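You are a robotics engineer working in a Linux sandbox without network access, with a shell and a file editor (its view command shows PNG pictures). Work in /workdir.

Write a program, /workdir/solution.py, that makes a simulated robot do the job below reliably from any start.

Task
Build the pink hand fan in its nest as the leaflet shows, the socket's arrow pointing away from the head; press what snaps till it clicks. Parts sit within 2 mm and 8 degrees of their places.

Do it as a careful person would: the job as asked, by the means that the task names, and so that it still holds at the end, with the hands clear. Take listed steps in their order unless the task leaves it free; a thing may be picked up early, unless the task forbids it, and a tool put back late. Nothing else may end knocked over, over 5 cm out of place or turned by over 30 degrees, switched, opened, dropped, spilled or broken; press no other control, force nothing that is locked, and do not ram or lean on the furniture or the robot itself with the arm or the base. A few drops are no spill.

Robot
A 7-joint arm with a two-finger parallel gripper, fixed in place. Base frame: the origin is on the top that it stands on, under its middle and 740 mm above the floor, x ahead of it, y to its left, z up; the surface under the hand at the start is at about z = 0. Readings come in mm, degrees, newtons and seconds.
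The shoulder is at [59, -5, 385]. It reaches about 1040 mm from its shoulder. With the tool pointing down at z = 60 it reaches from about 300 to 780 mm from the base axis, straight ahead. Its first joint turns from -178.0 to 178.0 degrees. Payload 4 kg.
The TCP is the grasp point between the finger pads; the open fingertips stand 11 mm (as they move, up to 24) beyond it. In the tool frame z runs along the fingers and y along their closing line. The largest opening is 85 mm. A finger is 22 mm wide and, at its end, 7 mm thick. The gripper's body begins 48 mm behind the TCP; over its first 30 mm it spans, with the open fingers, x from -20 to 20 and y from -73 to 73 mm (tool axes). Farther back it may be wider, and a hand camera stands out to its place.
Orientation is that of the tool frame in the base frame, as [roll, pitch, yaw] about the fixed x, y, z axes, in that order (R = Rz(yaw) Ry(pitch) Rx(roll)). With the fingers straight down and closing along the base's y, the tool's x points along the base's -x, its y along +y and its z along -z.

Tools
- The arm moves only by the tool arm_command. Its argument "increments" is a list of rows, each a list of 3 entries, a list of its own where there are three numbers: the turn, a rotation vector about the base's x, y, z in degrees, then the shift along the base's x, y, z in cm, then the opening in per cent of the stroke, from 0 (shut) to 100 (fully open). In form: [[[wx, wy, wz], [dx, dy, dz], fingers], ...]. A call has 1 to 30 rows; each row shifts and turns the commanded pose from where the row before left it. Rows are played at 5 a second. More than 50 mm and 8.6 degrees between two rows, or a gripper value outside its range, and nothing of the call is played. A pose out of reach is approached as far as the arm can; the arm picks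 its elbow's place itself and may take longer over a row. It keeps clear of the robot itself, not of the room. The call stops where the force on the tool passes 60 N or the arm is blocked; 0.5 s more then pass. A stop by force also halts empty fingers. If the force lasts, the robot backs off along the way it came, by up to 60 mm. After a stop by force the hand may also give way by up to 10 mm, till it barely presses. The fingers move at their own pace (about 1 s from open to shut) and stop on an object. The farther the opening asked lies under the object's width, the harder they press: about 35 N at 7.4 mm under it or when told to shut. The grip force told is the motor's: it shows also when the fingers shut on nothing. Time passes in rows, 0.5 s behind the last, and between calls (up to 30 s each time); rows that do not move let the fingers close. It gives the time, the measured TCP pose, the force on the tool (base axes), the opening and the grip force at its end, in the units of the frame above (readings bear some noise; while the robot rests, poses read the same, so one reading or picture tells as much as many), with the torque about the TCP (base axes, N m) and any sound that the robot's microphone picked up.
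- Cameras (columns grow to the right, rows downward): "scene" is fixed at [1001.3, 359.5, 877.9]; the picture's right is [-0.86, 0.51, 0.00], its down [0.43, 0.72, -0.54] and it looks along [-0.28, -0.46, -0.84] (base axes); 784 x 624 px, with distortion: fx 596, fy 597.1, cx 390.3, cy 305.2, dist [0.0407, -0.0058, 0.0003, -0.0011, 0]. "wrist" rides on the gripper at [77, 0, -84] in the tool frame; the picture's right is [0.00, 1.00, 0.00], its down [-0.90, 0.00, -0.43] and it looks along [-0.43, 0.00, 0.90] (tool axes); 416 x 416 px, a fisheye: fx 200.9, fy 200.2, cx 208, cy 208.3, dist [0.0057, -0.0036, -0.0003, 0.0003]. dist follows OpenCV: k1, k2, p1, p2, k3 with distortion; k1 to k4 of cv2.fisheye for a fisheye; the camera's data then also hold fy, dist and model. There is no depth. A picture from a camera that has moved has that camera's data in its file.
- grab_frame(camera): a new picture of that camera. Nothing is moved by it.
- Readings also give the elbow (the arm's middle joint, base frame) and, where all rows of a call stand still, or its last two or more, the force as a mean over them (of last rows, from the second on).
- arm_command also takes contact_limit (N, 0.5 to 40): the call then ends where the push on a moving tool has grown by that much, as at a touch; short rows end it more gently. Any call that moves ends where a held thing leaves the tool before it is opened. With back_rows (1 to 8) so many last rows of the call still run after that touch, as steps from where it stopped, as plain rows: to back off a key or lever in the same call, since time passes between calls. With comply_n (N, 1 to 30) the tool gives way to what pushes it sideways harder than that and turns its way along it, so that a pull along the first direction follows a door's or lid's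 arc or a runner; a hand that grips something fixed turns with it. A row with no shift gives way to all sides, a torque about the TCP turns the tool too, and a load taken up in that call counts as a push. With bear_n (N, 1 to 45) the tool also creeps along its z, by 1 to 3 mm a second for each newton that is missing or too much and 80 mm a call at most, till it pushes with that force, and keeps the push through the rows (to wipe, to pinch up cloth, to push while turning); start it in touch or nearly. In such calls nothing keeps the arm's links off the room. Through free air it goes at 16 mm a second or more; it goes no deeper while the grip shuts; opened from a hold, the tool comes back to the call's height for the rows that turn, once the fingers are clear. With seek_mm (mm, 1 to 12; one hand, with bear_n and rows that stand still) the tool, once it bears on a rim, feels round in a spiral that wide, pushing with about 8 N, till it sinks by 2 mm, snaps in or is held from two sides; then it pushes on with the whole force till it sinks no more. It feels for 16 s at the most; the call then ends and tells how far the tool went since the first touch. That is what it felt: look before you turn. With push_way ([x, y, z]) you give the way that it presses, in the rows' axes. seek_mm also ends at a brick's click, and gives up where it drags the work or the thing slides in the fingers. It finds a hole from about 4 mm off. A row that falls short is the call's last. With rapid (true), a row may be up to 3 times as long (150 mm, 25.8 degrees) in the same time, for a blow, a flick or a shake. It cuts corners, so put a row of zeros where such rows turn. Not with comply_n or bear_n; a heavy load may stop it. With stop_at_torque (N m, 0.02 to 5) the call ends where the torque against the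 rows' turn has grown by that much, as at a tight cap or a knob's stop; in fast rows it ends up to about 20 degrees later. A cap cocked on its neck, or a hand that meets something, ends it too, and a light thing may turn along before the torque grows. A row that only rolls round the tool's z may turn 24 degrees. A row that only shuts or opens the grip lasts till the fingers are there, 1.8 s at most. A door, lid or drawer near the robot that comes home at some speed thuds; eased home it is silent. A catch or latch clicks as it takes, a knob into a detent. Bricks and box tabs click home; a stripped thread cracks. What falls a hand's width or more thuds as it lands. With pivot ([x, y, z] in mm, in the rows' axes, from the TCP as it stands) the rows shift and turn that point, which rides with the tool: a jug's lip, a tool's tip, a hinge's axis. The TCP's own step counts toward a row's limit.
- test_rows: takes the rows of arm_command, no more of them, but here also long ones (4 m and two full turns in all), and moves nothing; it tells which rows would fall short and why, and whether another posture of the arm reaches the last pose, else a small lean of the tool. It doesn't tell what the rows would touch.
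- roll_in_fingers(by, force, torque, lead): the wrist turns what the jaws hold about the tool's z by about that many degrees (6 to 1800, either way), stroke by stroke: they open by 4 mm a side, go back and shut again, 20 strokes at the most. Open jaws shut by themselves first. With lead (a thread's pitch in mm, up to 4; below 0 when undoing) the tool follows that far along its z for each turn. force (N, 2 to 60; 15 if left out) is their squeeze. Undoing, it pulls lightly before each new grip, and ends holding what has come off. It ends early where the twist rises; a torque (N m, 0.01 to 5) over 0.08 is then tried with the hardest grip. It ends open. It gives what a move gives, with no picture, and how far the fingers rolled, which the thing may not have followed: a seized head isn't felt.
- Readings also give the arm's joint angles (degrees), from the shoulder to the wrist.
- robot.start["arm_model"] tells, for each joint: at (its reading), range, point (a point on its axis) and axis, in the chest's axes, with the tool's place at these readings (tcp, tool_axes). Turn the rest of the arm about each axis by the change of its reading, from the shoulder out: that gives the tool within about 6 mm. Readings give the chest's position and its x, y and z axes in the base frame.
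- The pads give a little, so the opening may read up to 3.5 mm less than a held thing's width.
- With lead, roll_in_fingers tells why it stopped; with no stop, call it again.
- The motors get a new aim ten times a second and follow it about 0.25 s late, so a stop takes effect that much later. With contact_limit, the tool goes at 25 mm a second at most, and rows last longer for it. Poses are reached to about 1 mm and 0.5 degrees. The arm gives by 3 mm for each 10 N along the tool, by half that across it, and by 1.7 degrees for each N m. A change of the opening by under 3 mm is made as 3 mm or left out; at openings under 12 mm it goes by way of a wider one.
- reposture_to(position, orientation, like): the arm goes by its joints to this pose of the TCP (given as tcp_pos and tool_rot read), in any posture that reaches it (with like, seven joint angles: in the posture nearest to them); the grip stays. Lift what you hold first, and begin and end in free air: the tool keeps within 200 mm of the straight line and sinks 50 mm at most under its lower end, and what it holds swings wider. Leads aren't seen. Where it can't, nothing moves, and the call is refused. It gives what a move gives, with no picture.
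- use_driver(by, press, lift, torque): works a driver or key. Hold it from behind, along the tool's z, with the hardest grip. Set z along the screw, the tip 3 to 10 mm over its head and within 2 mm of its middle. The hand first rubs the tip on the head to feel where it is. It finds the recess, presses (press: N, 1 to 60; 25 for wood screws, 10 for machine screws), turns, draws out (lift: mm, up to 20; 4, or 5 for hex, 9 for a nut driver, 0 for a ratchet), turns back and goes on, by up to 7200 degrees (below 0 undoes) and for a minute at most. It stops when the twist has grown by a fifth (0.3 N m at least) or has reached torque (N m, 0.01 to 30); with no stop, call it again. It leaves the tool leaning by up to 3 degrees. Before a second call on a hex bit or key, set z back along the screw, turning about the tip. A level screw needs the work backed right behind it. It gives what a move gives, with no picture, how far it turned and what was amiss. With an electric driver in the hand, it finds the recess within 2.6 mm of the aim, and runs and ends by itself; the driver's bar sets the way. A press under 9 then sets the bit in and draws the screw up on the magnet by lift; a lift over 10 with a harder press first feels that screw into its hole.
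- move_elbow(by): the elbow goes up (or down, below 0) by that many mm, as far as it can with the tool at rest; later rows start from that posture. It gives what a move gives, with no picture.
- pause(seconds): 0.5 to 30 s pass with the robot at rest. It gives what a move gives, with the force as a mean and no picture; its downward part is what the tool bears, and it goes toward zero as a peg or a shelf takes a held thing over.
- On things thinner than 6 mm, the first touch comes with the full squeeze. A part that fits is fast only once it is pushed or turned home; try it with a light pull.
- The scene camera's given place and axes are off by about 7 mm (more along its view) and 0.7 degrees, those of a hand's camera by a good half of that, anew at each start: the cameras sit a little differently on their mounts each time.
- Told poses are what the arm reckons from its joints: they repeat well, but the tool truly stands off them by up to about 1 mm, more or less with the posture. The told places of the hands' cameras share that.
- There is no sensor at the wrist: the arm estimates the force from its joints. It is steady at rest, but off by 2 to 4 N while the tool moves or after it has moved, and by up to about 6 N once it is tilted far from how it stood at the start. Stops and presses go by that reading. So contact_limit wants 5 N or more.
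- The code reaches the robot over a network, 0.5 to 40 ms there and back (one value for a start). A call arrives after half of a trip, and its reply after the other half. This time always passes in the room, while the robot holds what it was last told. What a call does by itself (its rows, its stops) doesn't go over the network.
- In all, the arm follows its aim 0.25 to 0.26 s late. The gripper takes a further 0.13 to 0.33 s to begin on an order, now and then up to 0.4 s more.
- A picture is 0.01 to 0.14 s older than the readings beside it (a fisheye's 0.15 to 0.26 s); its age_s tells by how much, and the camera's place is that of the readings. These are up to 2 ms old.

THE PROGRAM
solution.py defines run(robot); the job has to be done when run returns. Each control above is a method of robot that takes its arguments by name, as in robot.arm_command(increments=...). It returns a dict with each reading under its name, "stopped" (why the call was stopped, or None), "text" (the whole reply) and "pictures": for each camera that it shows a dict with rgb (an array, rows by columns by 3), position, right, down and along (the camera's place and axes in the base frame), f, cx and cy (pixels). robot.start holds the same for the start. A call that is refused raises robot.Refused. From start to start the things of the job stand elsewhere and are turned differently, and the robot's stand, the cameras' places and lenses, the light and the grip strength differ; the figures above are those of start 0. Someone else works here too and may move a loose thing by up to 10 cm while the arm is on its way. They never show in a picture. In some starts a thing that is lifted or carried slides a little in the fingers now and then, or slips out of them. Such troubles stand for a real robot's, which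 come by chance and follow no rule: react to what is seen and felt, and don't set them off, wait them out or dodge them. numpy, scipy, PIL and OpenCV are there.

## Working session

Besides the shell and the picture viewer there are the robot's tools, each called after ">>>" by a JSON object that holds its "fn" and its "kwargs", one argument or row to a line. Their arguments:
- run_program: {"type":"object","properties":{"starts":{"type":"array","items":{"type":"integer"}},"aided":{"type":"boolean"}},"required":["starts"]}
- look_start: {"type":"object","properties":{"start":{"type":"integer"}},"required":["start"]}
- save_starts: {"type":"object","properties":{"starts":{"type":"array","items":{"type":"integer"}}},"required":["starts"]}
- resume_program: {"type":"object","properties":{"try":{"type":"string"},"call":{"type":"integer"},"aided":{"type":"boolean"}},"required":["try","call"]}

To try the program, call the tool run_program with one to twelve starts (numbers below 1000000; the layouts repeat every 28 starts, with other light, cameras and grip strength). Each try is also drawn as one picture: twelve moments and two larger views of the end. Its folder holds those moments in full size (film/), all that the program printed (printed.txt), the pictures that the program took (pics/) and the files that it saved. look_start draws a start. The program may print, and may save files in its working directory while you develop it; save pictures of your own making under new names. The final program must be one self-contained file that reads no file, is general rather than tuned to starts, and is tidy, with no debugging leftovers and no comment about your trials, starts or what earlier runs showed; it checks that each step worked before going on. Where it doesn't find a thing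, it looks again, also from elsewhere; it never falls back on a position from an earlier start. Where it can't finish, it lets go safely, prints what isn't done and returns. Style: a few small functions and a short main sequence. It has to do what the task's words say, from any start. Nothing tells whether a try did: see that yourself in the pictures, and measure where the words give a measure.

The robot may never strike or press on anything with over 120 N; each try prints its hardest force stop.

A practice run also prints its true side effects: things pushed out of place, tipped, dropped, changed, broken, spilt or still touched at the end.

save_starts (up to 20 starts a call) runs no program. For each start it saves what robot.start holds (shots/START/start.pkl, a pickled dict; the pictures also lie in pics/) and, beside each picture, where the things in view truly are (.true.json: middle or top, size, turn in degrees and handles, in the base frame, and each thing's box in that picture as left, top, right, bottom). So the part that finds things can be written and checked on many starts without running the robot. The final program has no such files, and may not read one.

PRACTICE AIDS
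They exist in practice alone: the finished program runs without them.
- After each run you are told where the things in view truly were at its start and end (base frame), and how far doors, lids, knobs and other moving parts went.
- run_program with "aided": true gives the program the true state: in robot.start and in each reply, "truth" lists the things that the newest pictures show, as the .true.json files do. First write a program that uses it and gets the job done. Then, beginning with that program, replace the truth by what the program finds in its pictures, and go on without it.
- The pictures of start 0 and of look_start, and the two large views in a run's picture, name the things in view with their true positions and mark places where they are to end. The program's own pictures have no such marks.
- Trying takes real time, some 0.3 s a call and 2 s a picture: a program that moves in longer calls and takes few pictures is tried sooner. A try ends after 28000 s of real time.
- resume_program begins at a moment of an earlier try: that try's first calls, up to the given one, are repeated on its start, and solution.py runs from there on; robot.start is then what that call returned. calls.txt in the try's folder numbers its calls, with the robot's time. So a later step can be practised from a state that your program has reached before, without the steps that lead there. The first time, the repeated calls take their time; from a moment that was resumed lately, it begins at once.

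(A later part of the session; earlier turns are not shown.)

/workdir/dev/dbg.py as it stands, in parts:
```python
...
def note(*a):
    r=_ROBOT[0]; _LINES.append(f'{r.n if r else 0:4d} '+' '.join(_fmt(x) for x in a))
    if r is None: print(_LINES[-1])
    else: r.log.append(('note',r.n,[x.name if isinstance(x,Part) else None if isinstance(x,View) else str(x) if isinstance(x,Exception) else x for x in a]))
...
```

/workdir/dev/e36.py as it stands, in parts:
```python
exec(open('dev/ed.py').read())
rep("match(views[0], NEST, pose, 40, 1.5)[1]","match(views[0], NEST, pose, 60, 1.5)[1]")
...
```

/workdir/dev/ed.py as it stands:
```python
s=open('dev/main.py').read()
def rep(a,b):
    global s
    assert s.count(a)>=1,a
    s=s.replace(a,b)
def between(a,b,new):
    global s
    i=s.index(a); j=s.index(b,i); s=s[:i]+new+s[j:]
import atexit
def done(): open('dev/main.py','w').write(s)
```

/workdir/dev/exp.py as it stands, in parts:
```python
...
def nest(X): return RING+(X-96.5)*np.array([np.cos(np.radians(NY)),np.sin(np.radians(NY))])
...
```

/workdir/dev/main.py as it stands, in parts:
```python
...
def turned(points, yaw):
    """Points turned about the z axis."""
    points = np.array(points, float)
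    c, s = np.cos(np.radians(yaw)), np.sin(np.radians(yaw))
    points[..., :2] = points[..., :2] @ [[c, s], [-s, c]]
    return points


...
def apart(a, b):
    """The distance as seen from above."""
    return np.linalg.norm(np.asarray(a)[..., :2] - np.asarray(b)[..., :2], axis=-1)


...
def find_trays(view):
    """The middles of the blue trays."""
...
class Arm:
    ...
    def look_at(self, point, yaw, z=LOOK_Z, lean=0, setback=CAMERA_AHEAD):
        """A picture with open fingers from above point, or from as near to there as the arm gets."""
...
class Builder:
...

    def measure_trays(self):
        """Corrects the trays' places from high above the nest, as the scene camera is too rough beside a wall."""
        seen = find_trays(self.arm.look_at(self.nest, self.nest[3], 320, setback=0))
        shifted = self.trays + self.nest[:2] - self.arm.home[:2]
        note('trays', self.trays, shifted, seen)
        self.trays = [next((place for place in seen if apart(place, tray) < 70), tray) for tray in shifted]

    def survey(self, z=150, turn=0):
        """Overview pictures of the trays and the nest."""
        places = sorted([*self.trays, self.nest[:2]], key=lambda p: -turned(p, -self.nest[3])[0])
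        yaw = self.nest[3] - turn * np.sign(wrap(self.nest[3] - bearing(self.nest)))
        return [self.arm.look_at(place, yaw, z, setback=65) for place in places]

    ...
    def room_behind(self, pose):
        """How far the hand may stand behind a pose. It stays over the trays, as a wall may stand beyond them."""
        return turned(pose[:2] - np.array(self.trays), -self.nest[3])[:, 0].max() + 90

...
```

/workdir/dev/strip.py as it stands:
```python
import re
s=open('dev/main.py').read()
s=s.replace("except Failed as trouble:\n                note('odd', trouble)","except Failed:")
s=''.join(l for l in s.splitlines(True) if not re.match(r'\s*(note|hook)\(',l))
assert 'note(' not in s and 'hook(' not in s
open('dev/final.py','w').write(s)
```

>>> {"fn": "run_program", "kwargs": {
  "starts": [184,172,177,185,154],
  "aided": true
}}

```text
start 184: the program ran to its end; ended at 37 s after 15 calls; force stops 0; side effects: none; picture: runs/073_start184/film.png
truly, at the start (base frame, mm): ribbed handle shell middle [680.0, -223.0, 11.0], turned 90.0 degrees; charging socket block middle [680.0, -333.0, 14.0], turned 90.0 degrees; fan battery cell middle [585.0, 76.0, 9.0], turned 94.0 degrees; switch board middle [612.0, -178.0, 10.0], turned 90.0 degrees; head housing middle [775.0, 234.0, 31.0], turned 94.0 degrees; small motor middle [784.0, 329.0, 19.0], turned 94.0 degrees; front grille middle [646.0, 213.0, 8.0], turned 94.0 degrees; cell clip middle [612.0, -248.0, 11.0], turned 90.0 degrees; button cap middle [612.0, -318.0, 10.0], turned 90.0 degrees; loose impeller middle [720.0, 312.0, 12.0], turned 94.0 degrees; display cap middle [711.0, 219.0, 8.0], turned 94.0 degrees; front ring middle [638.0, 303.0, 9.0], turned 94.0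 degrees; handle cover middle [547.0, -248.0, 13.0], turned 90.0 degrees; handle parts tray middle [615.0, -248.0, 7.0], turned 90.0 degrees; hand fan leaflet middle [371.0, 60.0, 133.0], turned 93.0 degrees
truly, at the end (base frame, mm): ribbed handle shell middle [680.0, -223.0, 11.0], turned 90.0 degrees; charging socket block middle [680.0, -333.0, 14.0], turned 90.0 degrees; fan battery cell middle [585.0, 76.0, 9.0], turned 94.0 degrees; switch board middle [612.0, -178.0, 10.0], turned 90.0 degrees; head housing middle [775.0, 234.0, 31.0], turned 94.0 degrees; small motor middle [784.0, 329.0, 19.0], turned 94.0 degrees; front grille middle [646.0, 213.0, 8.0], turned 94.0 degrees; cell clip middle [612.0, -248.0, 11.0], turned 90.0 degrees; button cap middle [612.0, -318.0, 10.0], turned 90.0 degrees; loose impeller middle [720.0, 312.0, 12.0], turned 94.0 degrees; display cap middle [711.0, 219.0, 8.0], turned 94.0 degrees; front ring middle [638.0, 303.0, 9.0], turned 94.0 degrees; handle cover middle [547.0, -248.0, 13.0], turned 90.0 degrees; hand fan leaflet middle [371.0, 60.0, 133.0], turned 93.0 degrees; handle parts tray middle [615.0, -248.0, 7.0], turned 90.0 degrees; head parts tray middle [708.0, 262.0, 7.0], turned 94.0 degrees
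x 276 rough [-29.   3.] new [-24.  -2.]
x -234 rough [-50.   7.] new [-2.  1.]
  15 trays [705.1 232.5 608.0 -298.0] [704.9 263.3 607.8 -267.3] [710.1 238.2 614.0 -250.0]

start 172: the program ran to its end; ended at 39 s after 20 calls; force stops 0; side effects: none; picture: runs/073_start172/film.png
truly, at the start (base frame, mm): ribbed handle shell middle [703.0, -137.0, 11.0], turned -173.0 degrees; charging socket block middle [812.0, -123.0, 14.0], turned -173.0 degrees; fan battery cell middle [463.0, -392.0, 9.0], turned 160.0 degrees; switch board middle [667.0, -210.0, 10.0], turned -173.0 degrees; head housing middle [228.0, -192.0, 31.0], turned -156.0 degrees; small motor middle [135.0, -216.0, 19.0], turned -156.0 degrees; front grille middle [291.0, -306.0, 8.0], turned -156.0 degrees; cell clip middle [736.0, -201.0, 11.0], turned -173.0 degrees; button cap middle [806.0, -193.0, 10.0], turned -173.0 degrees; loose impeller middle [173.0, -271.0, 12.0], turned -156.0 degrees; display cap middle [263.0, -247.0, 8.0], turned -156.0 degrees; front ring middle [210.0, -345.0, 9.0], turned -156.0 degrees; handle cover middle [744.0, -266.0, 13.0], turned -173.0 degrees; handle parts tray middle [736.0, -199.0, 7.0], turned -173.0 degrees; hand fan leaflet middle [451.0, -531.0, 133.0], turned 179.0 degrees; head parts tray middle [224.0, -265.0, 7.0], turned -156.0 degrees
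truly, at the end (base frame, mm): ribbed handle shell middle [703.0, -137.0, 11.0], turned -173.0 degrees; charging socket block middle [812.0, -123.0, 14.0], turned -173.0 degrees; fan battery cell middle [463.0, -392.0, 9.0], turned 160.0 degrees; switch board middle [667.0, -210.0, 10.0], turned -173.0 degrees; head housing middle [228.0, -192.0, 31.0], turned -156.0 degrees; small motor middle [135.0, -216.0, 19.0], turned -156.0 degrees; front grille middle [291.0, -306.0, 8.0], turned -156.0 degrees; cell clip middle [736.0, -201.0, 11.0], turned -173.0 degrees; button cap middle [806.0, -193.0, 10.0], turned -173.0 degrees; loose impeller middle [173.0, -271.0, 12.0], turned -156.0 degrees; display cap middle [263.0, -247.0, 8.0], turned -156.0 degrees; front ring middle [210.0, -345.0, 9.0], turned -156.0 degrees; handle cover middle [744.0, -266.0, 13.0], turned -173.0 degrees; hand fan leaflet middle [451.0, -531.0, 133.0], turned 179.0 degrees; handle parts tray middle [736.0, -199.0, 7.0], turned -173.0 degrees; head parts tray middle [224.0, -265.0, 7.0], turned -156.0 degrees
x -223 rough [-6. -6.] new [-3. -1.]
x 290 rough [-7. -3.] new [-14.  -8.]
  20 trays [741.9 -193.2 230.7 -261.7] [733.1 -201.1 221.9 -269.6] [739.2 -197.8 238.2 -257.1]

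start 177: the program ran to its end; ended at 27 s after 15 calls; force stops 0; side effects: none; picture: runs/073_start177/film.png
truly, at the start (base frame, mm): ribbed handle shell middle [653.0, 274.0, 11.0], turned 136.0 degrees; charging socket block middle [732.0, 198.0, 14.0], turned 136.0 degrees; fan battery cell middle [334.0, 320.0, 9.0], turned 122.0 degrees; switch board middle [573.0, 256.0, 10.0], turned 136.0 degrees; head housing middle [405.0, 642.0, 31.0], turned 122.0 degrees; small motor middle [368.0, 730.0, 19.0], turned 122.0 degrees; front grille middle [302.0, 562.0, 8.0], turned 122.0 degrees; cell clip middle [624.0, 208.0, 11.0], turned 136.0 degrees; button cap middle [674.0, 160.0, 10.0], turned 136.0 degrees; loose impeller middle [319.0, 684.0, 12.0], turned 122.0 degrees; display cap middle [356.0, 598.0, 8.0], turned 122.0 degrees; front ring middle [251.0, 636.0, 9.0], turned 122.0 degrees; handle cover middle [579.0, 161.0, 13.0], turned 136.0 degrees; hand fan leaflet middle [213.0, 193.0, 133.0], turned 132.0 degrees; handle parts tray middle [626.0, 210.0, 7.0], turned 136.0 degrees
truly, at the end (base frame, mm): ribbed handle shell middle [653.0, 274.0, 11.0], turned 136.0 degrees; charging socket block middle [732.0, 198.0, 14.0], turned 136.0 degrees; fan battery cell middle [334.0, 320.0, 9.0], turned 122.0 degrees; switch board middle [573.0, 256.0, 10.0], turned 136.0 degrees; head housing middle [405.0, 642.0, 31.0], turned 122.0 degrees; small motor middle [368.0, 730.0, 19.0], turned 122.0 degrees; front grille middle [302.0, 562.0, 8.0], turned 122.0 degrees; cell clip middle [624.0, 208.0, 11.0], turned 136.0 degrees; button cap middle [674.0, 160.0, 10.0], turned 136.0 degrees; loose impeller middle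 [319.0, 684.0, 12.0], turned 122.0 degrees; display cap middle [356.0, 598.0, 8.0], turned 122.0 degrees; front ring middle [251.0, 636.0, 9.0], turned 122.0 degrees; handle cover middle [579.0, 161.0, 13.0], turned 136.0 degrees; handle parts tray middle [626.0, 210.0, 7.0], turned 136.0 degrees; hand fan leaflet middle [213.0, 193.0, 133.0], turned 132.0 degrees; head parts tray middle [333.0, 635.0, 7.0], turned 122.0 degrees
x 277 rough [6. 3.] new [-20.   4.]
x -230 rough [4. 4.] new [-3.  0.]
  15 trays [326.6 636.7 620.1 209.9] [336.6 627.5 630.0 200.7] [344.3 617.7 628.0 207.7]

start 185: the program ran to its end; ended at 37 s after 15 calls; force stops 0; side effects: none; picture: runs/073_start185/film.png
truly, at the start (base frame, mm): ribbed handle shell middle [722.0, -367.0, 11.0], turned 88.0 degrees; charging socket block middle [718.0, -477.0, 14.0], turned 88.0 degrees; fan battery cell middle [578.0, -142.0, 9.0], turned 69.0 degrees; switch board middle [656.0, -319.0, 10.0], turned 88.0 degrees; head housing middle [762.0, 103.0, 31.0], turned 98.0 degrees; small motor middle [763.0, 198.0, 19.0], turned 98.0 degrees; front grille middle [635.0, 71.0, 8.0], turned 98.0 degrees; cell clip middle [653.0, -389.0, 11.0], turned 88.0 degrees; button cap middle [650.0, -459.0, 10.0], turned 88.0 degrees; loose impeller middle [700.0, 176.0, 12.0], turned 98.0 degrees; display cap middle [699.0, 83.0, 8.0], turned 98.0 degrees; front ring middle [619.0, 160.0, 9.0], turned 98.0 degrees; handle cover middle [588.0, -386.0, 13.0], turned 88.0 degrees; hand fan leaflet middle [386.0, -88.0, 133.0], turned 87.0 degrees; head parts tray middle [693.0, 125.0, 7.0], turned 98.0 degrees; boxed wrist strap middle [384.0, 196.0, 14.0], turned 90.0 degrees
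truly, at the end (base frame, mm): ribbed handle shell middle [722.0, -367.0, 11.0], turned 88.0 degrees; charging socket block middle [718.0, -477.0, 14.0], turned 88.0 degrees; fan battery cell middle [578.0, -142.0, 9.0], turned 69.0 degrees; switch board middle [656.0, -319.0, 10.0], turned 88.0 degrees; head housing middle [762.0, 103.0, 31.0], turned 98.0 degrees; small motor middle [763.0, 198.0, 19.0], turned 98.0 degrees; front grille middle [635.0, 71.0, 8.0], turned 98.0 degrees; cell clip middle [653.0, -389.0, 11.0], turned 88.0 degrees; button cap middle [650.0, -459.0, 10.0], turned 88.0 degrees; loose impeller middle [700.0, 176.0, 12.0], turned 98.0 degrees; display cap middle [699.0, 83.0, 8.0], turned 98.0 degrees; front ring middle [619.0, 160.0, 9.0], turned 98.0 degrees; handle cover middle [588.0, -386.0, 13.0], turned 88.0 degrees; handle parts tray middle [656.0, -389.0, 7.0], turned 88.0 degrees; hand fan leaflet middle [386.0, -88.0, 133.0], turned 87.0 degrees; head parts tray middle [693.0, 125.0, 7.0], turned 98.0 degrees
x 287 rough [-1. 15.] new [-29.  -3.]
x -226 rough [ 1. 15.] new [-5.  0.]
  15 trays [677.7 124.0 640.5 -388.4] [686.2 120.8 649.0 -391.6] [696.5 95.92 655.9 -394.4]

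start 154: the program ran to its end; ended at 26 s after 15 calls; force stops 0; side effects: none; picture: runs/073_start154/film.png
truly, at the start (base frame, mm): ribbed handle shell middle [732.0, -326.0, 11.0], turned 90.0 degrees; charging socket block middle [731.0, -436.0, 14.0], turned 90.0 degrees; fan battery cell middle [612.0, -139.0, 12.0], turned 90.0 degrees; switch board middle [664.0, -280.0, 10.0], turned 90.0 degrees; head housing middle [763.0, 157.0, 31.0], turned 76.0 degrees; small motor middle [801.0, 245.0, 19.0], turned 76.0 degrees; front grille middle [634.0, 177.0, 8.0], turned 76.0 degrees; cell clip middle [664.0, -350.0, 11.0], turned 90.0 degrees; button cap middle [663.0, -420.0, 10.0], turned 90.0 degrees; loose impeller middle [735.0, 249.0, 12.0], turned 76.0 degrees; display cap middle [698.0, 163.0, 8.0], turned 76.0 degrees; front ring middle [654.0, 265.0, 9.0], turned 76.0 degrees; handle cover middle [599.0, -350.0, 13.0], turned 90.0 degrees; boxed wrist strap middle [384.0, 246.0, 14.0], turned 90.0 degrees; boxed wrist strap middle [386.0, 297.0, 14.0], turned 89.0 degrees; boxed wrist strap middle [386.0, 349.0, 14.0], turned 88.0 degrees
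truly, at the end (base frame, mm): ribbed handle shell middle [732.0, -326.0, 11.0], turned 90.0 degrees; charging socket block middle [731.0, -436.0, 14.0], turned 90.0 degrees; fan battery cell middle [612.0, -139.0, 12.0], turned 90.0 degrees; switch board middle [664.0, -280.0, 10.0], turned 90.0 degrees; head housing middle [763.0, 157.0, 31.0], turned 76.0 degrees; small motor middle [801.0, 245.0, 19.0], turned 76.0 degrees; front grille middle [634.0, 177.0, 8.0], turned 76.0 degrees; cell clip middle [664.0, -350.0, 11.0], turned 90.0 degrees; button cap middle [663.0, -420.0, 10.0], turned 90.0 degrees; loose impeller middle [735.0, 249.0, 12.0], turned 76.0 degrees; display cap middle [698.0, 163.0, 8.0], turned 76.0 degrees; front ring middle [654.0, 265.0, 9.0], turned 76.0 degrees; handle cover middle [599.0, -350.0, 13.0], turned 90.0 degrees; hand fan leaflet middle [398.0, -176.0, 133.0], turned 85.0 degrees; handle parts tray middle [667.0, -350.0, 7.0], turned 90.0 degrees; head parts tray middle [709.0, 205.0, 7.0], turned 76.0 degrees
x 319 rough [ 9. -9.] new [-19.   9.]
x -236 rough [18. -7.] new [-6.  3.]
  15 trays [717.6 213.8 674.0 -332.3] [700.3 186.4 656.7 -359.6] [664.0 -356.0]
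```

```bash
cd /workdir && cat > dev/e37.py <<'EOF'
exec(open('dev/ed.py').read())
between("    def measure_trays(self):","        yaw = self.nest[3] - turn *",'''    def measure_trays(self):
        """Corrects the trays' places. The one behind the nest, which may stand against a wall, is measured anew."""
        rear, front = sorted(self.trays + self.nest[:2] - self.arm.home[:2], key=lambda p: turned(p, -self.nest[3])[0])
        seen = find_trays(self.arm.look_at(self.nest, self.nest[3], 320, setback=0))
        note('trays', rear, front, seen)
        self.trays = [front, next((place for place in seen if apart(place, rear) < 70), rear)]

    def survey(self, z=150, turn=0):
        """Overview pictures of the trays and the nest."""
        places = self.trays[0], self.nest, self.trays[1]
''')
rep("return turned(pose[:2] - np.array(self.trays), -self.nest[3])[:, 0].max() + 90","return turned(pose[:2] - self.trays[1], -self.nest[3])[0] + 88")
done()
EOF
python3 dev/e37.py && cat dev/main.py dev/dbg.py > solution.py && python3 dev/strip.py; grep -n "trays" dev/main.py
```

```text
586:def find_trays(view):
587:    """The middles of the blue trays."""
799:        self.nest, self.trays, self.built = None, [], []
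811:        """Finds the trays and, roughly, the nest between them. Ends with the hand high above it."""
815:            self.trays = find_trays(scene)
816:            if len(self.trays) == 2:
817:                score, pose = match(scene, NEST, np.mean(self.trays, 0), 250, 3)
818:                note('nest', self.trays, score, pose)
826:        raise Failed('the nest and its trays were not found')
843:    def measure_trays(self):
844:        """Corrects the trays' places. The one behind the nest, which may stand against a wall, is measured anew."""
845:        rear, front = sorted(self.trays + self.nest[:2] - self.arm.home[:2], key=lambda p: turned(p, -self.nest[3])[0])
846:        seen = find_trays(self.arm.look_at(self.nest, self.nest[3], 320, setback=0))
847:        note('trays', rear, front, seen)
848:        self.trays = [front, next((place for place in seen if apart(place, rear) < 70), rear)]
851:        """Overview pictures of the trays and the nest."""
852:        places = self.trays[0], self.nest, self.trays[1]
876:    def strays(self, view, part, centre, spread):
922:        """How far the hand may stand behind a pose. It stays over the trays, as a wall may stand beyond them."""
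923:        return turned(pose[:2] - self.trays[1], -self.nest[3])[0] + 88
949:                found = self.strays(view, part, guess, 45 if found else 75) + found
950:                note('odd strays', part.name, *[np.r_[p, 2 * s.patches[0][0].max(0)] for s, p in found])
969:                yield from ((pose, need) for _, pose in self.strays(view, part, view.origin, spread + 20)[:2])
1215:        builder.measure_trays()
```

>>> {"fn": "run_program", "kwargs": {
  "starts": [184,191,192,193,194,195,196,197,198,199,200,201]
}}

```text
start 184: the program ran to its end; ended at 520 s after 299 calls; force stops 0; side effects: none; picture: runs/074_start184/film.png
truly, at the start (base frame, mm): ribbed handle shell middle [680.0, -223.0, 11.0], turned 90.0 degrees; charging socket block middle [680.0, -333.0, 14.0], turned 90.0 degrees; fan battery cell middle [585.0, 76.0, 9.0], turned 94.0 degrees; switch board middle [612.0, -178.0, 10.0], turned 90.0 degrees; head housing middle [775.0, 234.0, 31.0], turned 94.0 degrees; small motor middle [784.0, 329.0, 19.0], turned 94.0 degrees; front grille middle [646.0, 213.0, 8.0], turned 94.0 degrees; cell clip middle [612.0, -248.0, 11.0], turned 90.0 degrees; button cap middle [612.0, -318.0, 10.0], turned 90.0 degrees; loose impeller middle [720.0, 312.0, 12.0], turned 94.0 degrees; display cap middle [711.0, 219.0, 8.0], turned 94.0 degrees; front ring middle [638.0, 303.0, 9.0], turned 94.0 degrees; handle cover middle [547.0, -248.0, 13.0], turned 90.0 degrees; handle parts tray middle [615.0, -248.0, 7.0], turned 90.0 degrees; hand fan leaflet middle [371.0, 60.0, 133.0], turned 93.0 degrees
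truly, at the end (base frame, mm): ribbed handle shell middle [665.0, -13.0, 32.0], turned 90.0 degrees; head housing middle [665.0, 74.0, 35.0], turned 90.0 degrees; front grille middle [666.0, 83.0, 62.0], turned 90.0 degrees; button cap middle [666.0, 22.0, 47.0], turned 90.0 degrees; loose impeller middle [665.0, 84.0, 49.0], turned 90.0 degrees; display cap middle [666.0, 83.0, 65.0], turned 90.0 degrees; front ring middle [665.0, 83.0, 63.0], turned 90.0 degrees; handle cover middle [665.0, -13.0, 42.0], turned 90.0 degrees; handle parts tray middle [615.0, -248.0, 7.0], turned 90.0 degrees; hand fan leaflet middle [371.0, 60.0, 133.0], turned 93.0 degrees; head parts tray middle [708.0, 262.0, 7.0], turned 94.0 degrees
Trying again, as the cell clip could not be gripped.
The fan is built.

start 191: the program ran to its end; ended at 12 s after 10 calls; force stops 0; side effects: hf leaflet is still touched; picture: runs/074_start191/film.png
truly, at the start (base frame, mm): ribbed handle shell middle [685.0, -216.0, 11.0], turned 87.0 degrees; charging socket block middle [679.0, -326.0, 14.0], turned 87.0 degrees; fan battery cell middle [522.0, 30.0, 9.0], turned 93.0 degrees; switch board middle [619.0, -168.0, 10.0], turned 87.0 degrees; head housing middle [761.0, 255.0, 31.0], turned 83.0 degrees; small motor middle [788.0, 347.0, 19.0], turned 83.0 degrees; front grille middle [630.0, 260.0, 8.0], turned 83.0 degrees; cell clip middle [616.0, -238.0, 11.0], turned 87.0 degrees; button cap middle [612.0, -308.0, 10.0], turned 87.0 degrees; loose impeller middle [722.0, 343.0, 12.0], turned 83.0 degrees; display cap middle [695.0, 253.0, 8.0], turned 83.0 degrees; front ring middle [639.0, 349.0, 9.0], turned 83.0 degrees; handle cover middle [551.0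, -234.0, 13.0], turned 87.0 degrees; boxed wrist strap middle [334.0, 346.0, 14.0], turned 90.0 degrees; boxed wrist strap middle [263.0, 346.0, 14.0], turned 90.0 degrees; boxed wrist strap middle [336.0, 397.0, 14.0], turned 89.0 degrees
truly, at the end (base frame, mm): ribbed handle shell middle [685.0, -216.0, 11.0], turned 87.0 degrees; charging socket block middle [679.0, -326.0, 14.0], turned 87.0 degrees; fan battery cell middle [522.0, 30.0, 9.0], turned 93.0 degrees; switch board middle [619.0, -168.0, 10.0], turned 87.0 degrees; head housing middle [761.0, 255.0, 31.0], turned 83.0 degrees; small motor middle [788.0, 347.0, 19.0], turned 83.0 degrees; front grille middle [630.0, 260.0, 8.0], turned 83.0 degrees; cell clip middle [616.0, -238.0, 11.0], turned 87.0 degrees; button cap middle [612.0, -308.0, 10.0], turned 87.0 degrees; loose impeller middle [722.0, 343.0, 12.0], turned 83.0 degrees; display cap middle [695.0, 253.0, 8.0], turned 83.0 degrees; front ring middle [639.0, 349.0, 9.0], turned 83.0 degrees; handle cover middle [551.0, -234.0, 13.0], turned 87.0 degrees; hand fan leaflet middle [369.0, 83.0, 135.0], turned 87.0 degrees; boxed wrist strap middle [334.0, 346.0, 14.0], turned 90.0 degrees; boxed wrist strap middle [263.0, 346.0, 14.0], turned 90.0 degrees
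Not done, as the nest and its trays were not found. Still to fit: handle shell, socket block, battery cell, cell clip, switch board, button cap, head housing, motor, impeller, front grille, display cap, front ring, handle cover

start 192: the program ran to its end; ended at 655 s after 351 calls; force stops 0; side effects: none; picture: runs/074_start192/film.png
truly, at the start (base frame, mm): ribbed handle shell middle [679.0, -269.0, 11.0], turned 89.0 degrees; charging socket block middle [678.0, -379.0, 14.0], turned 89.0 degrees; fan battery cell middle [467.0, -100.0, 9.0], turned 89.0 degrees; switch board middle [612.0, -224.0, 10.0], turned 89.0 degrees; head housing middle [712.0, 227.0, 31.0], turned 90.0 degrees; small motor middle [727.0, 321.0, 19.0], turned 90.0 degrees; front grille middle [582.0, 215.0, 8.0], turned 90.0 degrees; cell clip middle [611.0, -294.0, 11.0], turned 89.0 degrees; button cap middle [610.0, -364.0, 10.0], turned 89.0 degrees; loose impeller middle [662.0, 309.0, 12.0], turned 90.0 degrees; display cap middle [647.0, 217.0, 8.0], turned 90.0 degrees; front ring middle [579.0, 305.0, 9.0], turned 90.0 degrees; handle cover middle [546.0, -293.0, 13.0], turned 89.0 degrees; hand fan leaflet middle [303.0, -99.0, 133.0], turned 98.0 degrees; handle parts tray middle [614.0, -294.0, 7.0], turned 89.0 degrees; head parts tray middle [647.0, 260.0, 7.0], turned 90.0 degrees
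truly, at the end (base frame, mm): ribbed handle shell middle [615.0, -63.0, 32.0], turned 90.0 degrees; head housing middle [615.0, 23.0, 35.0], turned 90.0 degrees; front grille middle [615.0, 32.0, 62.0], turned 118.0 degrees; button cap middle [615.0, -29.0, 47.0], turned 91.0 degrees; loose impeller middle [614.0, 33.0, 49.0], turned 91.0 degrees; display cap middle [615.0, 32.0, 65.0], turned 86.0 degrees; front ring middle [615.0, 33.0, 63.0], turned 90.0 degrees; handle cover middle [615.0, -63.0, 42.0], turned 90.0 degrees; handle parts tray middle [614.0, -294.0, 7.0], turned 89.0 degrees; hand fan leaflet middle [303.0, -99.0, 133.0], turned 98.0 degrees; head parts tray middle [647.0, 260.0, 7.0], turned 90.0 degrees
Trying again, as the front grille was lost on its way.
Trying again, as the front grille could not be gripped.
Trying again, as the front grille was lost on its way.
The fan is built.

start 193: the program ran to its end; ended at 486 s after 277 calls; force stops 0; side effects: none; picture: runs/074_start193/film.png
truly, at the start (base frame, mm): ribbed handle shell middle [676.0, -368.0, 11.0], turned 87.0 degrees; charging socket block middle [671.0, -478.0, 14.0], turned 87.0 degrees; fan battery cell middle [512.0, -193.0, 12.0], turned 90.0 degrees; switch board middle [611.0, -320.0, 10.0], turned 87.0 degrees; head housing middle [628.0, 110.0, 31.0], turned 85.0 degrees; small motor middle [651.0, 203.0, 19.0], turned 85.0 degrees; front grille middle [497.0, 109.0, 8.0], turned 85.0 degrees; cell clip middle [607.0, -390.0, 11.0], turned 87.0 degrees; button cap middle [604.0, -459.0, 10.0], turned 87.0 degrees; loose impeller middle [585.0, 196.0, 12.0], turned 85.0 degrees; display cap middle [562.0, 105.0, 8.0], turned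 85.0 degrees; front ring middle [502.0, 199.0, 9.0], turned 85.0 degrees; handle cover middle [542.0, -386.0, 13.0], turned 87.0 degrees; hand fan leaflet middle [308.0, -206.0, 133.0], turned 83.0 degrees; head parts tray middle [566.0, 148.0, 7.0], turned 85.0 degrees; handle parts tray middle [610.0, -390.0, 7.0], turned 87.0 degrees
truly, at the end (base frame, mm): ribbed handle shell middle [616.0, -163.0, 32.0], turned 90.0 degrees; head housing middle [615.0, -76.0, 35.0], turned 91.0 degrees; front grille middle [615.0, -67.0, 62.0], turned 91.0 degrees; button cap middle [616.0, -129.0, 47.0], turned 92.0 degrees; loose impeller middle [615.0, -67.0, 49.0], turned 92.0 degrees; display cap middle [615.0, -67.0, 65.0], turned 91.0 degrees; front ring middle [615.0, -67.0, 63.0], turned 91.0 degrees; handle cover middle [616.0, -163.0, 42.0], turned 90.0 degrees; handle parts tray middle [610.0, -390.0, 7.0], turned 87.0 degrees; hand fan leaflet middle [308.0, -206.0, 133.0], turned 83.0 degrees; head parts tray middle [566.0, 148.0, 7.0], turned 85.0 degrees
The fan is built.

start 194: the program ran to its end; ended at 524 s after 300 calls; force stops 0; side effects: none; picture: runs/074_start194/film.png
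truly, at the start (base frame, mm): ribbed handle shell middle [680.0, -323.0, 11.0], turned 90.0 degrees; charging socket block middle [680.0, -433.0, 14.0], turned 90.0 degrees; fan battery cell middle [516.0, -154.0, 9.0], turned 99.0 degrees; switch board middle [612.0, -278.0, 10.0], turned 90.0 degrees; head housing middle [758.0, 152.0, 31.0], turned 100.0 degrees; small motor middle [756.0, 248.0, 19.0], turned 100.0 degrees; front grille middle [632.0, 116.0, 8.0], turned 100.0 degrees; cell clip middle [612.0, -348.0, 11.0], turned 90.0 degrees; button cap middle [612.0, -418.0, 10.0], turned 90.0 degrees; loose impeller middle [694.0, 223.0, 12.0], turned 100.0 degrees; display cap middle [696.0, 130.0, 8.0], turned 100.0 degrees; front ring middle [613.0, 204.0, 9.0], turned 100.0 degrees; handle cover middle [547.0, -348.0, 13.0], turned 90.0 degrees; head parts tray middle [688.0, 172.0, 7.0], turned 100.0 degrees; boxed wrist strap middle [334.0, 246.0, 14.0], turned 90.0 degrees; boxed wrist strap middle [336.0, 297.0, 14.0], turned 89.0 degrees
truly, at the end (base frame, mm): ribbed handle shell middle [665.0, -113.0, 32.0], turned 90.0 degrees; head housing middle [665.0, -27.0, 35.0], turned 90.0 degrees; front grille middle [665.0, -17.0, 62.0], turned 90.0 degrees; button cap middle [664.0, -79.0, 47.0], turned 90.0 degrees; loose impeller middle [665.0, -17.0, 49.0], turned 88.0 degrees; display cap middle [665.0, -17.0, 65.0], turned 89.0 degrees; front ring middle [665.0, -17.0, 63.0], turned 89.0 degrees; handle cover middle [665.0, -113.0, 42.0], turned 90.0 degrees; handle parts tray middle [615.0, -348.0, 7.0], turned 90.0 degrees; hand fan leaflet middle [358.0, -151.0, 133.0], turned 83.0 degrees; head parts tray middle [688.0, 172.0,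 7.0], turned 100.0 degrees
Trying again, as the impeller could not be gripped.
The fan is built.

start 195: the program ran to its end; ended at 439 s after 259 calls; force stops 0; side effects: none; picture: runs/074_start195/film.png
truly, at the start (base frame, mm): ribbed handle shell middle [615.0, -319.0, 11.0], turned 88.0 degrees; charging socket block middle [612.0, -429.0, 14.0], turned 88.0 degrees; fan battery cell middle [512.0, -143.0, 12.0], turned 90.0 degrees; switch board middle [549.0, -272.0, 10.0], turned 88.0 degrees; head housing middle [711.0, 205.0, 31.0], turned 113.0 degrees; small motor middle [688.0, 298.0, 19.0], turned 113.0 degrees; front grille middle [596.0, 143.0, 8.0], turned 113.0 degrees; cell clip middle [546.0, -342.0, 11.0], turned 88.0 degrees; button cap middle [544.0, -412.0, 10.0], turned 88.0 degrees; loose impeller middle [633.0, 261.0, 12.0], turned 113.0 degrees; display cap middle [655.0, 170.0, 8.0], turned 113.0 degrees; front ring middle [558.0, 225.0, 9.0], turned 113.0 degrees; handle cover middle [482.0, -340.0, 13.0], turned 88.0 degrees; handle parts tray middle [549.0, -342.0, 7.0], turned 88.0 degrees; hand fan leaflet middle [315.0, -32.0, 133.0], turned 90.0 degrees
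truly, at the end (base frame, mm): ribbed handle shell middle [616.0, -113.0, 32.0], turned 90.0 degrees; head housing middle [615.0, -26.0, 35.0], turned 90.0 degrees; front grille middle [616.0, -17.0, 62.0], turned 89.0 degrees; button cap middle [616.0, -79.0, 47.0], turned 90.0 degrees; loose impeller middle [615.0, -16.0, 49.0], turned 88.0 degrees; display cap middle [616.0, -17.0, 65.0], turned 88.0 degrees; front ring middle [615.0, -16.0, 63.0], turned 89.0 degrees; handle cover middle [616.0, -113.0, 42.0], turned 90.0 degrees; handle parts tray middle [549.0, -342.0, 7.0], turned 88.0 degrees; hand fan leaflet middle [315.0, -32.0, 133.0], turned 90.0 degrees; head parts tray middle [638.0, 210.0, 7.0], turned 113.0 degrees
The fan is built.

start 196: the program ran to its end; ended at 485 s after 279 calls; force stops 0; side effects: none; picture: runs/074_start196/film.png
truly, at the start (base frame, mm): ribbed handle shell middle [688.0, -318.0, 11.0], turned 93.0 degrees; charging socket block middle [693.0, -428.0, 14.0], turned 93.0 degrees; fan battery cell middle [514.0, -111.0, 9.0], turned 78.0 degrees; switch board middle [618.0, -277.0, 10.0], turned 93.0 degrees; head housing middle [778.0, 170.0, 31.0], turned 94.0 degrees; small motor middle [787.0, 266.0, 19.0], turned 94.0 degrees; front grille middle [649.0, 149.0, 8.0], turned 94.0 degrees; cell clip middle [621.0, -347.0, 11.0], turned 93.0 degrees; button cap middle [624.0, -416.0, 10.0], turned 93.0 degrees; loose impeller middle [723.0, 248.0, 12.0], turned 94.0 degrees; display cap middle [714.0, 156.0, 8.0], turned 94.0 degrees; front ring middle [640.0, 239.0, 9.0], turned 94.0 degrees; handle cover middle [556.0, -349.0, 13.0], turned 93.0 degrees; boxed wrist strap middle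 [334.0, 246.0, 14.0], turned 90.0 degrees; boxed wrist strap middle [336.0, 297.0, 14.0], turned 89.0 degrees; boxed wrist strap middle [263.0, 246.0, 14.0], turned 90.0 degrees
truly, at the end (base frame, mm): ribbed handle shell middle [665.0, -113.0, 32.0], turned 90.0 degrees; head housing middle [665.0, -27.0, 35.0], turned 90.0 degrees; front grille middle [666.0, -18.0, 62.0], turned 90.0 degrees; button cap middle [665.0, -79.0, 47.0], turned 90.0 degrees; loose impeller middle [665.0, -17.0, 49.0], turned 90.0 degrees; display cap middle [666.0, -18.0, 65.0], turned 90.0 degrees; front ring middle [665.0, -17.0, 63.0], turned 89.0 degrees; handle cover middle [665.0, -113.0, 42.0], turned 90.0 degrees; handle parts tray middle [624.0, -346.0, 7.0], turned 93.0 degrees; hand fan leaflet middle [341.0, -136.0, 133.0], turned 89.0 degrees; head parts tray middle [711.0, 198.0, 7.0], turned 94.0 degrees
The fan is built.

start 197: the program ran to its end; ended at 1014 s after 484 calls; force stops 0; side effects: none; picture: runs/074_start197/film.png
truly, at the start (base frame, mm): ribbed handle shell middle [638.0, -277.0, 11.0], turned 88.0 degrees; charging socket block middle [635.0, -387.0, 14.0], turned 88.0 degrees; fan battery cell middle [457.0, -39.0, 9.0], turned 95.0 degrees; switch board middle [572.0, -230.0, 10.0], turned 88.0 degrees; head housing middle [665.0, 207.0, 31.0], turned 66.0 degrees; small motor middle [717.0, 287.0, 19.0], turned 66.0 degrees; front grille middle [541.0, 248.0, 8.0], turned 66.0 degrees; cell clip middle [570.0, -300.0, 11.0], turned 88.0 degrees; button cap middle [568.0, -370.0, 10.0], turned 88.0 degrees; loose impeller middle [652.0, 302.0, 12.0], turned 66.0 degrees; display cap middle [602.0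, 223.0, 8.0], turned 66.0 degrees; front ring middle [575.0, 331.0, 9.0], turned 66.0 degrees; handle cover middle [505.0, -298.0, 13.0], turned 88.0 degrees; hand fan leaflet middle [302.0, -122.0, 133.0], turned 84.0 degrees; head parts tray middle [619.0, 263.0, 7.0], turned 66.0 degrees; boxed wrist strap middle [284.0, 296.0, 14.0], turned 90.0 degrees
truly, at the end (base frame, mm): ribbed handle shell middle [615.0, -62.0, 32.0], turned 90.0 degrees; charging socket block middle [615.0, -116.0, 37.0], turned 90.0 degrees; fan battery cell middle [615.0, -76.0, 36.0], turned 90.0 degrees; switch board middle [615.0, -28.0, 40.0], turned 90.0 degrees; head housing middle [615.0, 25.0, 35.0], turned 89.0 degrees; front grille middle [615.0, 35.0, 62.0], turned 43.0 degrees; cell clip middle [615.0, -76.0, 40.0], turned 90.0 degrees; button cap middle [615.0, -28.0, 47.0], turned 90.0 degrees; loose impeller middle [615.0, 35.0, 49.0], turned 90.0 degrees; display cap middle [864.0, 157.0, 8.0], turned 95.0 degrees; front ring middle [789.0, 239.0, 9.0], turned 95.0 degrees; handle cover middle [505.0, -298.0, 13.0], turned 88.0 degrees; handle parts tray middle [573.0, -300.0, 7.0], turned 88.0 degrees; head parts tray middle [862.0, 200.0, 7.0], turned 96.0 degrees; hand fan leaflet middle [302.0, -122.0, 133.0], turned 84.0 degrees
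Trying again, as the front grille was lost on its way.
Trying again, as the front grille could not be gripped.
Trying again, as the front grille could not be gripped.
Trying again, as the front grille could not be gripped.
Trying again, as the front grille could not be gripped.
Trying again, as the front grille could not be gripped.
Trying again, as the front grille could not be gripped.
Trying again, as the front grille could not be gripped.
Trying again, as the front grille could not be gripped.
Trying again, as the front grille could not be gripped.
Trying again, as the front grille was lost on its way.
Trying again, as the front grille could not be gripped.
Trying again, as the front grille could not be gripped.
Trying again, as the front grille could not be gripped.
Trying again, as the front grille could not be gripped.
Trying again, as the front grille could not be gripped.
Trying again, as the front grille could not be gripped.
Trying again, as the front grille could not be gripped.
Trying again, as the front grille could not be gripped.
Not done, as the display cap was not found. Still to fit: display cap, front ring, handle cover

start 198: the program ran to its end; ended at 482 s after 268 calls; force stops 0; side effects: none; picture: runs/074_start198/film.png
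truly, at the start (base frame, mm): ribbed handle shell middle [700.0, -272.0, 11.0], turned 89.0 degrees; charging socket block middle [697.0, -382.0, 14.0], turned 89.0 degrees; fan battery cell middle [459.0, -76.0, 9.0], turned 76.0 degrees; switch board middle [633.0, -226.0, 10.0], turned 89.0 degrees; head housing middle [695.0, 241.0, 31.0], turned 102.0 degrees; small motor middle [691.0, 337.0, 19.0], turned 102.0 degrees; front grille middle [570.0, 203.0, 8.0], turned 102.0 degrees; cell clip middle [631.0, -296.0, 11.0], turned 89.0 degrees; button cap middle [630.0, -366.0, 10.0], turned 89.0 degrees; loose impeller middle [629.0, 311.0, 12.0], turned 102.0 degrees; display cap middle [633.0, 218.0, 8.0], turned 102.0 degrees; front ring middle [549.0, 290.0, 9.0], turned 102.0 degrees; handle cover middle [566.0, -294.0, 13.0], turned 89.0 degrees; hand fan leaflet middle [304.0, -78.0, 133.0], turned 85.0 degrees; handle parts tray middle [634.0, -296.0, 7.0], turned 89.0 degrees
truly, at the end (base frame, mm): ribbed handle shell middle [615.0, -63.0, 32.0], turned 90.0 degrees; head housing middle [615.0, 23.0, 35.0], turned 90.0 degrees; front grille middle [615.0, 32.0, 62.0], turned 91.0 degrees; button cap middle [614.0, -29.0, 47.0], turned 89.0 degrees; loose impeller middle [614.0, 33.0, 49.0], turned 90.0 degrees; display cap middle [615.0, 32.0, 65.0], turned 90.0 degrees; front ring middle [615.0, 33.0, 63.0], turned 90.0 degrees; handle cover middle [615.0, -63.0, 42.0], turned 90.0 degrees; handle parts tray middle [634.0, -296.0, 7.0], turned 89.0 degrees; hand fan leaflet middle [304.0, -78.0, 133.0], turned 85.0 degrees; head parts tray middle [625.0, 260.0, 7.0], turned 102.0 degrees
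The fan is built.

start 199: the program ran to its end; ended at 532 s after 300 calls; force stops 0; side effects: none; picture: runs/074_start199/film.png
truly, at the start (base frame, mm): ribbed handle shell middle [733.0, -323.0, 11.0], turned 86.0 degrees; charging socket block middle [725.0, -433.0, 14.0], turned 86.0 degrees; fan battery cell middle [569.0, -42.0, 9.0], turned 110.0 degrees; switch board middle [669.0, -274.0, 10.0], turned 86.0 degrees; head housing middle [713.0, 171.0, 31.0], turned 116.0 degrees; small motor middle [685.0, 263.0, 19.0], turned 116.0 degrees; front grille middle [602.0, 103.0, 8.0], turned 116.0 degrees; cell clip middle [664.0, -343.0, 11.0], turned 86.0 degrees; button cap middle [659.0, -413.0, 10.0], turned 86.0 degrees; loose impeller middle [632.0, 223.0, 12.0], turned 116.0 degrees; display cap middle [659.0, 133.0, 8.0], turned 116.0 degrees; front ring middle [560.0, 183.0, 9.0], turned 116.0 degrees; handle cover middle [599.0, -339.0, 13.0], turned 86.0 degrees; hand fan leaflet middle [421.0, -213.0, 133.0], turned 89.0 degrees; handle parts tray middle [667.0, -344.0, 7.0], turned 86.0 degrees
truly, at the end (base frame, mm): ribbed handle shell middle [715.0, -113.0, 32.0], turned 90.0 degrees; head housing middle [715.0, -27.0, 35.0], turned 90.0 degrees; front grille middle [715.0, -17.0, 62.0], turned 90.0 degrees; button cap middle [715.0, -79.0, 47.0], turned 90.0 degrees; loose impeller middle [715.0, -17.0, 49.0], turned 93.0 degrees; display cap middle [715.0, -17.0, 65.0], turned 90.0 degrees; front ring middle [715.0, -17.0, 63.0], turned 90.0 degrees; handle cover middle [715.0, -113.0, 42.0], turned 90.0 degrees; handle parts tray middle [667.0, -344.0, 7.0], turned 86.0 degrees; hand fan leaflet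 middle [421.0, -213.0, 133.0], turned 89.0 degrees; head parts tray middle [641.0, 172.0, 7.0], turned 116.0 degrees
Trying again, as the impeller could not be gripped.
The fan is built.

start 200: the program ran to its end; ended at 569 s after 296 calls; force stops 0; side effects: none; picture: runs/074_start200/film.png
truly, at the start (base frame, mm): ribbed handle shell middle [703.0, -137.0, 11.0], turned -173.0 degrees; charging socket block middle [812.0, -123.0, 14.0], turned -173.0 degrees; fan battery cell middle [463.0, -392.0, 9.0], turned 160.0 degrees; switch board middle [667.0, -210.0, 10.0], turned -173.0 degrees; head housing middle [228.0, -192.0, 31.0], turned -156.0 degrees; small motor middle [135.0, -216.0, 19.0], turned -156.0 degrees; front grille middle [291.0, -306.0, 8.0], turned -156.0 degrees; cell clip middle [736.0, -201.0, 11.0], turned -173.0 degrees; button cap middle [806.0, -193.0, 10.0], turned -173.0 degrees; loose impeller middle [173.0, -271.0, 12.0], turned -156.0 degrees; display cap middle [263.0, -247.0, 8.0], turned -156.0 degrees; front ring middle [210.0, -345.0, 9.0], turned -156.0 degrees; handle cover middle [744.0, -266.0, 13.0], turned -173.0 degrees; handle parts tray middle [736.0, -199.0, 7.0], turned -173.0 degrees
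truly, at the end (base frame, mm): ribbed handle shell middle [513.0, -235.0, 32.0], turned -180.0 degrees; head housing middle [427.0, -235.0, 35.0], turned -179.0 degrees; front grille middle [418.0, -235.0, 62.0], turned -179.0 degrees; button cap middle [479.0, -235.0, 47.0], turned -180.0 degrees; loose impeller middle [417.0, -235.0, 49.0], turned -179.0 degrees; display cap middle [418.0, -235.0, 65.0], turned -179.0 degrees; front ring middle [417.0, -235.0, 63.0], turned -179.0 degrees; handle cover middle [513.0, -235.0, 42.0], turned -180.0 degrees; handle parts tray middle [736.0, -198.0, 7.0], turned -173.0 degrees; hand fan leaflet middle [451.0, -531.0, 133.0], turned 179.0 degrees; head parts tray middle [224.0, -264.0, 7.0], turned -156.0 degrees
The fan is built.

start 201: the program ran to its end; ended at 506 s after 282 calls; force stops 0; side effects: none; picture: runs/074_start201/film.png
truly, at the start (base frame, mm): ribbed handle shell middle [683.0, -316.0, 11.0], turned 89.0 degrees; charging socket block middle [682.0, -426.0, 14.0], turned 89.0 degrees; fan battery cell middle [505.0, -94.0, 9.0], turned 87.0 degrees; switch board middle [615.0, -271.0, 10.0], turned 89.0 degrees; head housing middle [672.0, 157.0, 31.0], turned 89.0 degrees; small motor middle [688.0, 252.0, 19.0], turned 89.0 degrees; front grille middle [541.0, 147.0, 8.0], turned 89.0 degrees; cell clip middle [614.0, -341.0, 11.0], turned 89.0 degrees; button cap middle [614.0, -411.0, 10.0], turned 89.0 degrees; loose impeller middle [623.0, 240.0, 12.0], turned 89.0 degrees; display cap middle [606.0, 148.0, 8.0], turned 89.0 degrees; front ring middle [540.0, 237.0, 9.0], turned 89.0 degrees; handle cover middle [549.0, -340.0, 13.0], turned 89.0 degrees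; hand fan leaflet middle [366.0, -81.0, 133.0], turned 91.0 degrees; head parts tray middle [607.0, 191.0, 7.0], turned 89.0 degrees; boxed wrist strap middle [334.0, 246.0, 14.0], turned 90.0 degrees
truly, at the end (base frame, mm): ribbed handle shell middle [665.0, -113.0, 32.0], turned 90.0 degrees; head housing middle [665.0, -27.0, 35.0], turned 90.0 degrees; front grille middle [665.0, -18.0, 62.0], turned 90.0 degrees; button cap middle [665.0, -79.0, 47.0], turned 91.0 degrees; loose impeller middle [665.0, -17.0, 49.0], turned 90.0 degrees; display cap middle [665.0, -18.0, 65.0], turned 89.0 degrees; front ring middle [665.0, -18.0, 63.0], turned 91.0 degrees; handle cover middle [665.0, -113.0, 42.0], turned 90.0 degrees; handle parts tray middle [617.0, -341.0, 7.0], turned 89.0 degrees; hand fan leaflet middle [366.0, -81.0, 133.0], turned 91.0 degrees; head parts tray middle [607.0, 191.0, 7.0], turned 89.0 degrees
Trying again, as the head housing could not be gripped.
The fan is built.
```

View /workdir/runs/074_start191/pics/000_scene.png

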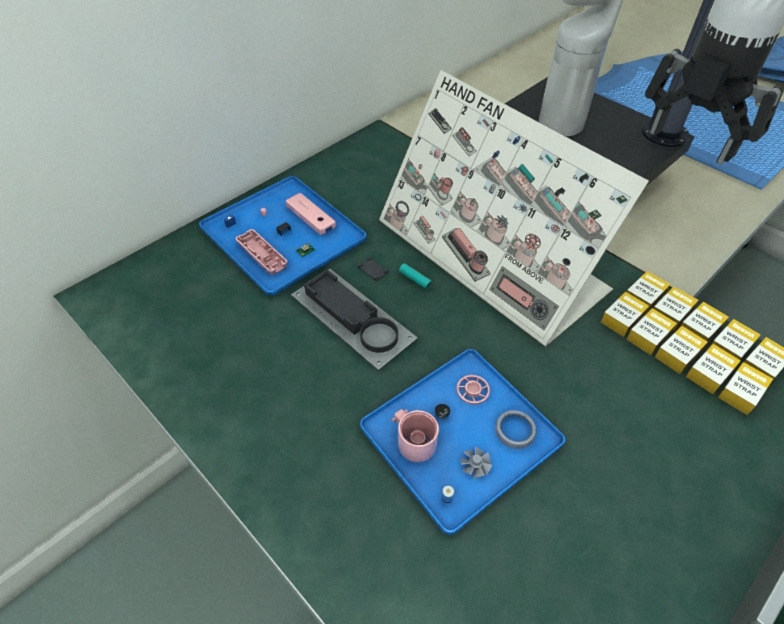

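```bash
cd /workdir; cat runs/074_start191/log.txt; ls runs/074_start191/pics; cat dev/slide.py | head -60
```

```text
cpu 0
000_scene.json
000_scene.png
000_wrist.json
000_wrist.png
003_scene.json
003_scene.png
006_scene.json
006_scene.png
009_scene.json
009_scene.png
exec(open("dev/held.py").read().split("\nif __na"+"me__")[0])
NAMES={SHELL:'ribbed handle shell',BLOCK:'charging socket block',CELL:'fan battery cell',CLIP:'cell clip',BOARD:'switch board',BUTTON:'button cap',HOUSING:'head housing',MOTOR:'small motor',IMPELLER:'loose impeller',GRILLE:'front grille',CAP:'display cap',RING:'front ring',COVER:'handle cover'}
BY={p.name:p for p in STEPS}
def things(o):
    t=o.get('truth') or []; t=t['things'] if isinstance(t,dict) else t
    return {x['name']:x for x in t}
def inhand(r,part):
    t=things(r).get(NAMES[part])
    if t is None: return None
    R=Rot.from_euler('xyz',r['tool_rot'],degrees=True)
    return np.r_[turned(np.array(t['centre'])-r['tcp_pos'],-r['tool_rot'][2]),t.get('tilt',0),r['finger_gap']]
if __name__=='__main__':
  for run in sorted(os.path.dirname(f) for f in glob.glob(f"runs/{sys.argv[1]}*/log.pkl")):
    L=load(run+'/log.pkl'); R={l[1]:l[3] for l in L if l[0]=='arm_command'}; g=None; out=[]; k=0
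    for l in L:
        if l[0]=='note' and l[2][0]=='grasp': g=l[1]
        if l[0]=='note' and l[2][0]=='carried':
            part=BY[l[2][1]]; a,b=inhand(R[g],part),inhand(R[l[1]],part); k+=1
            if a is None or b is None: continue
            d=b-a
            if abs(d[:3]).max()>1.7 or abs(d[3])>2:
                e=things(R[l[1]])[NAMES[part]]
                out.append(f'#{k} @{l[1]} {part.name} {np.round(d,1).tolist()}'+(f" DROP z{e['centre'][2]} tilt{e.get('tilt')}" if d[2]<-9 else ''))
    print(run[5:],k,*out)
```

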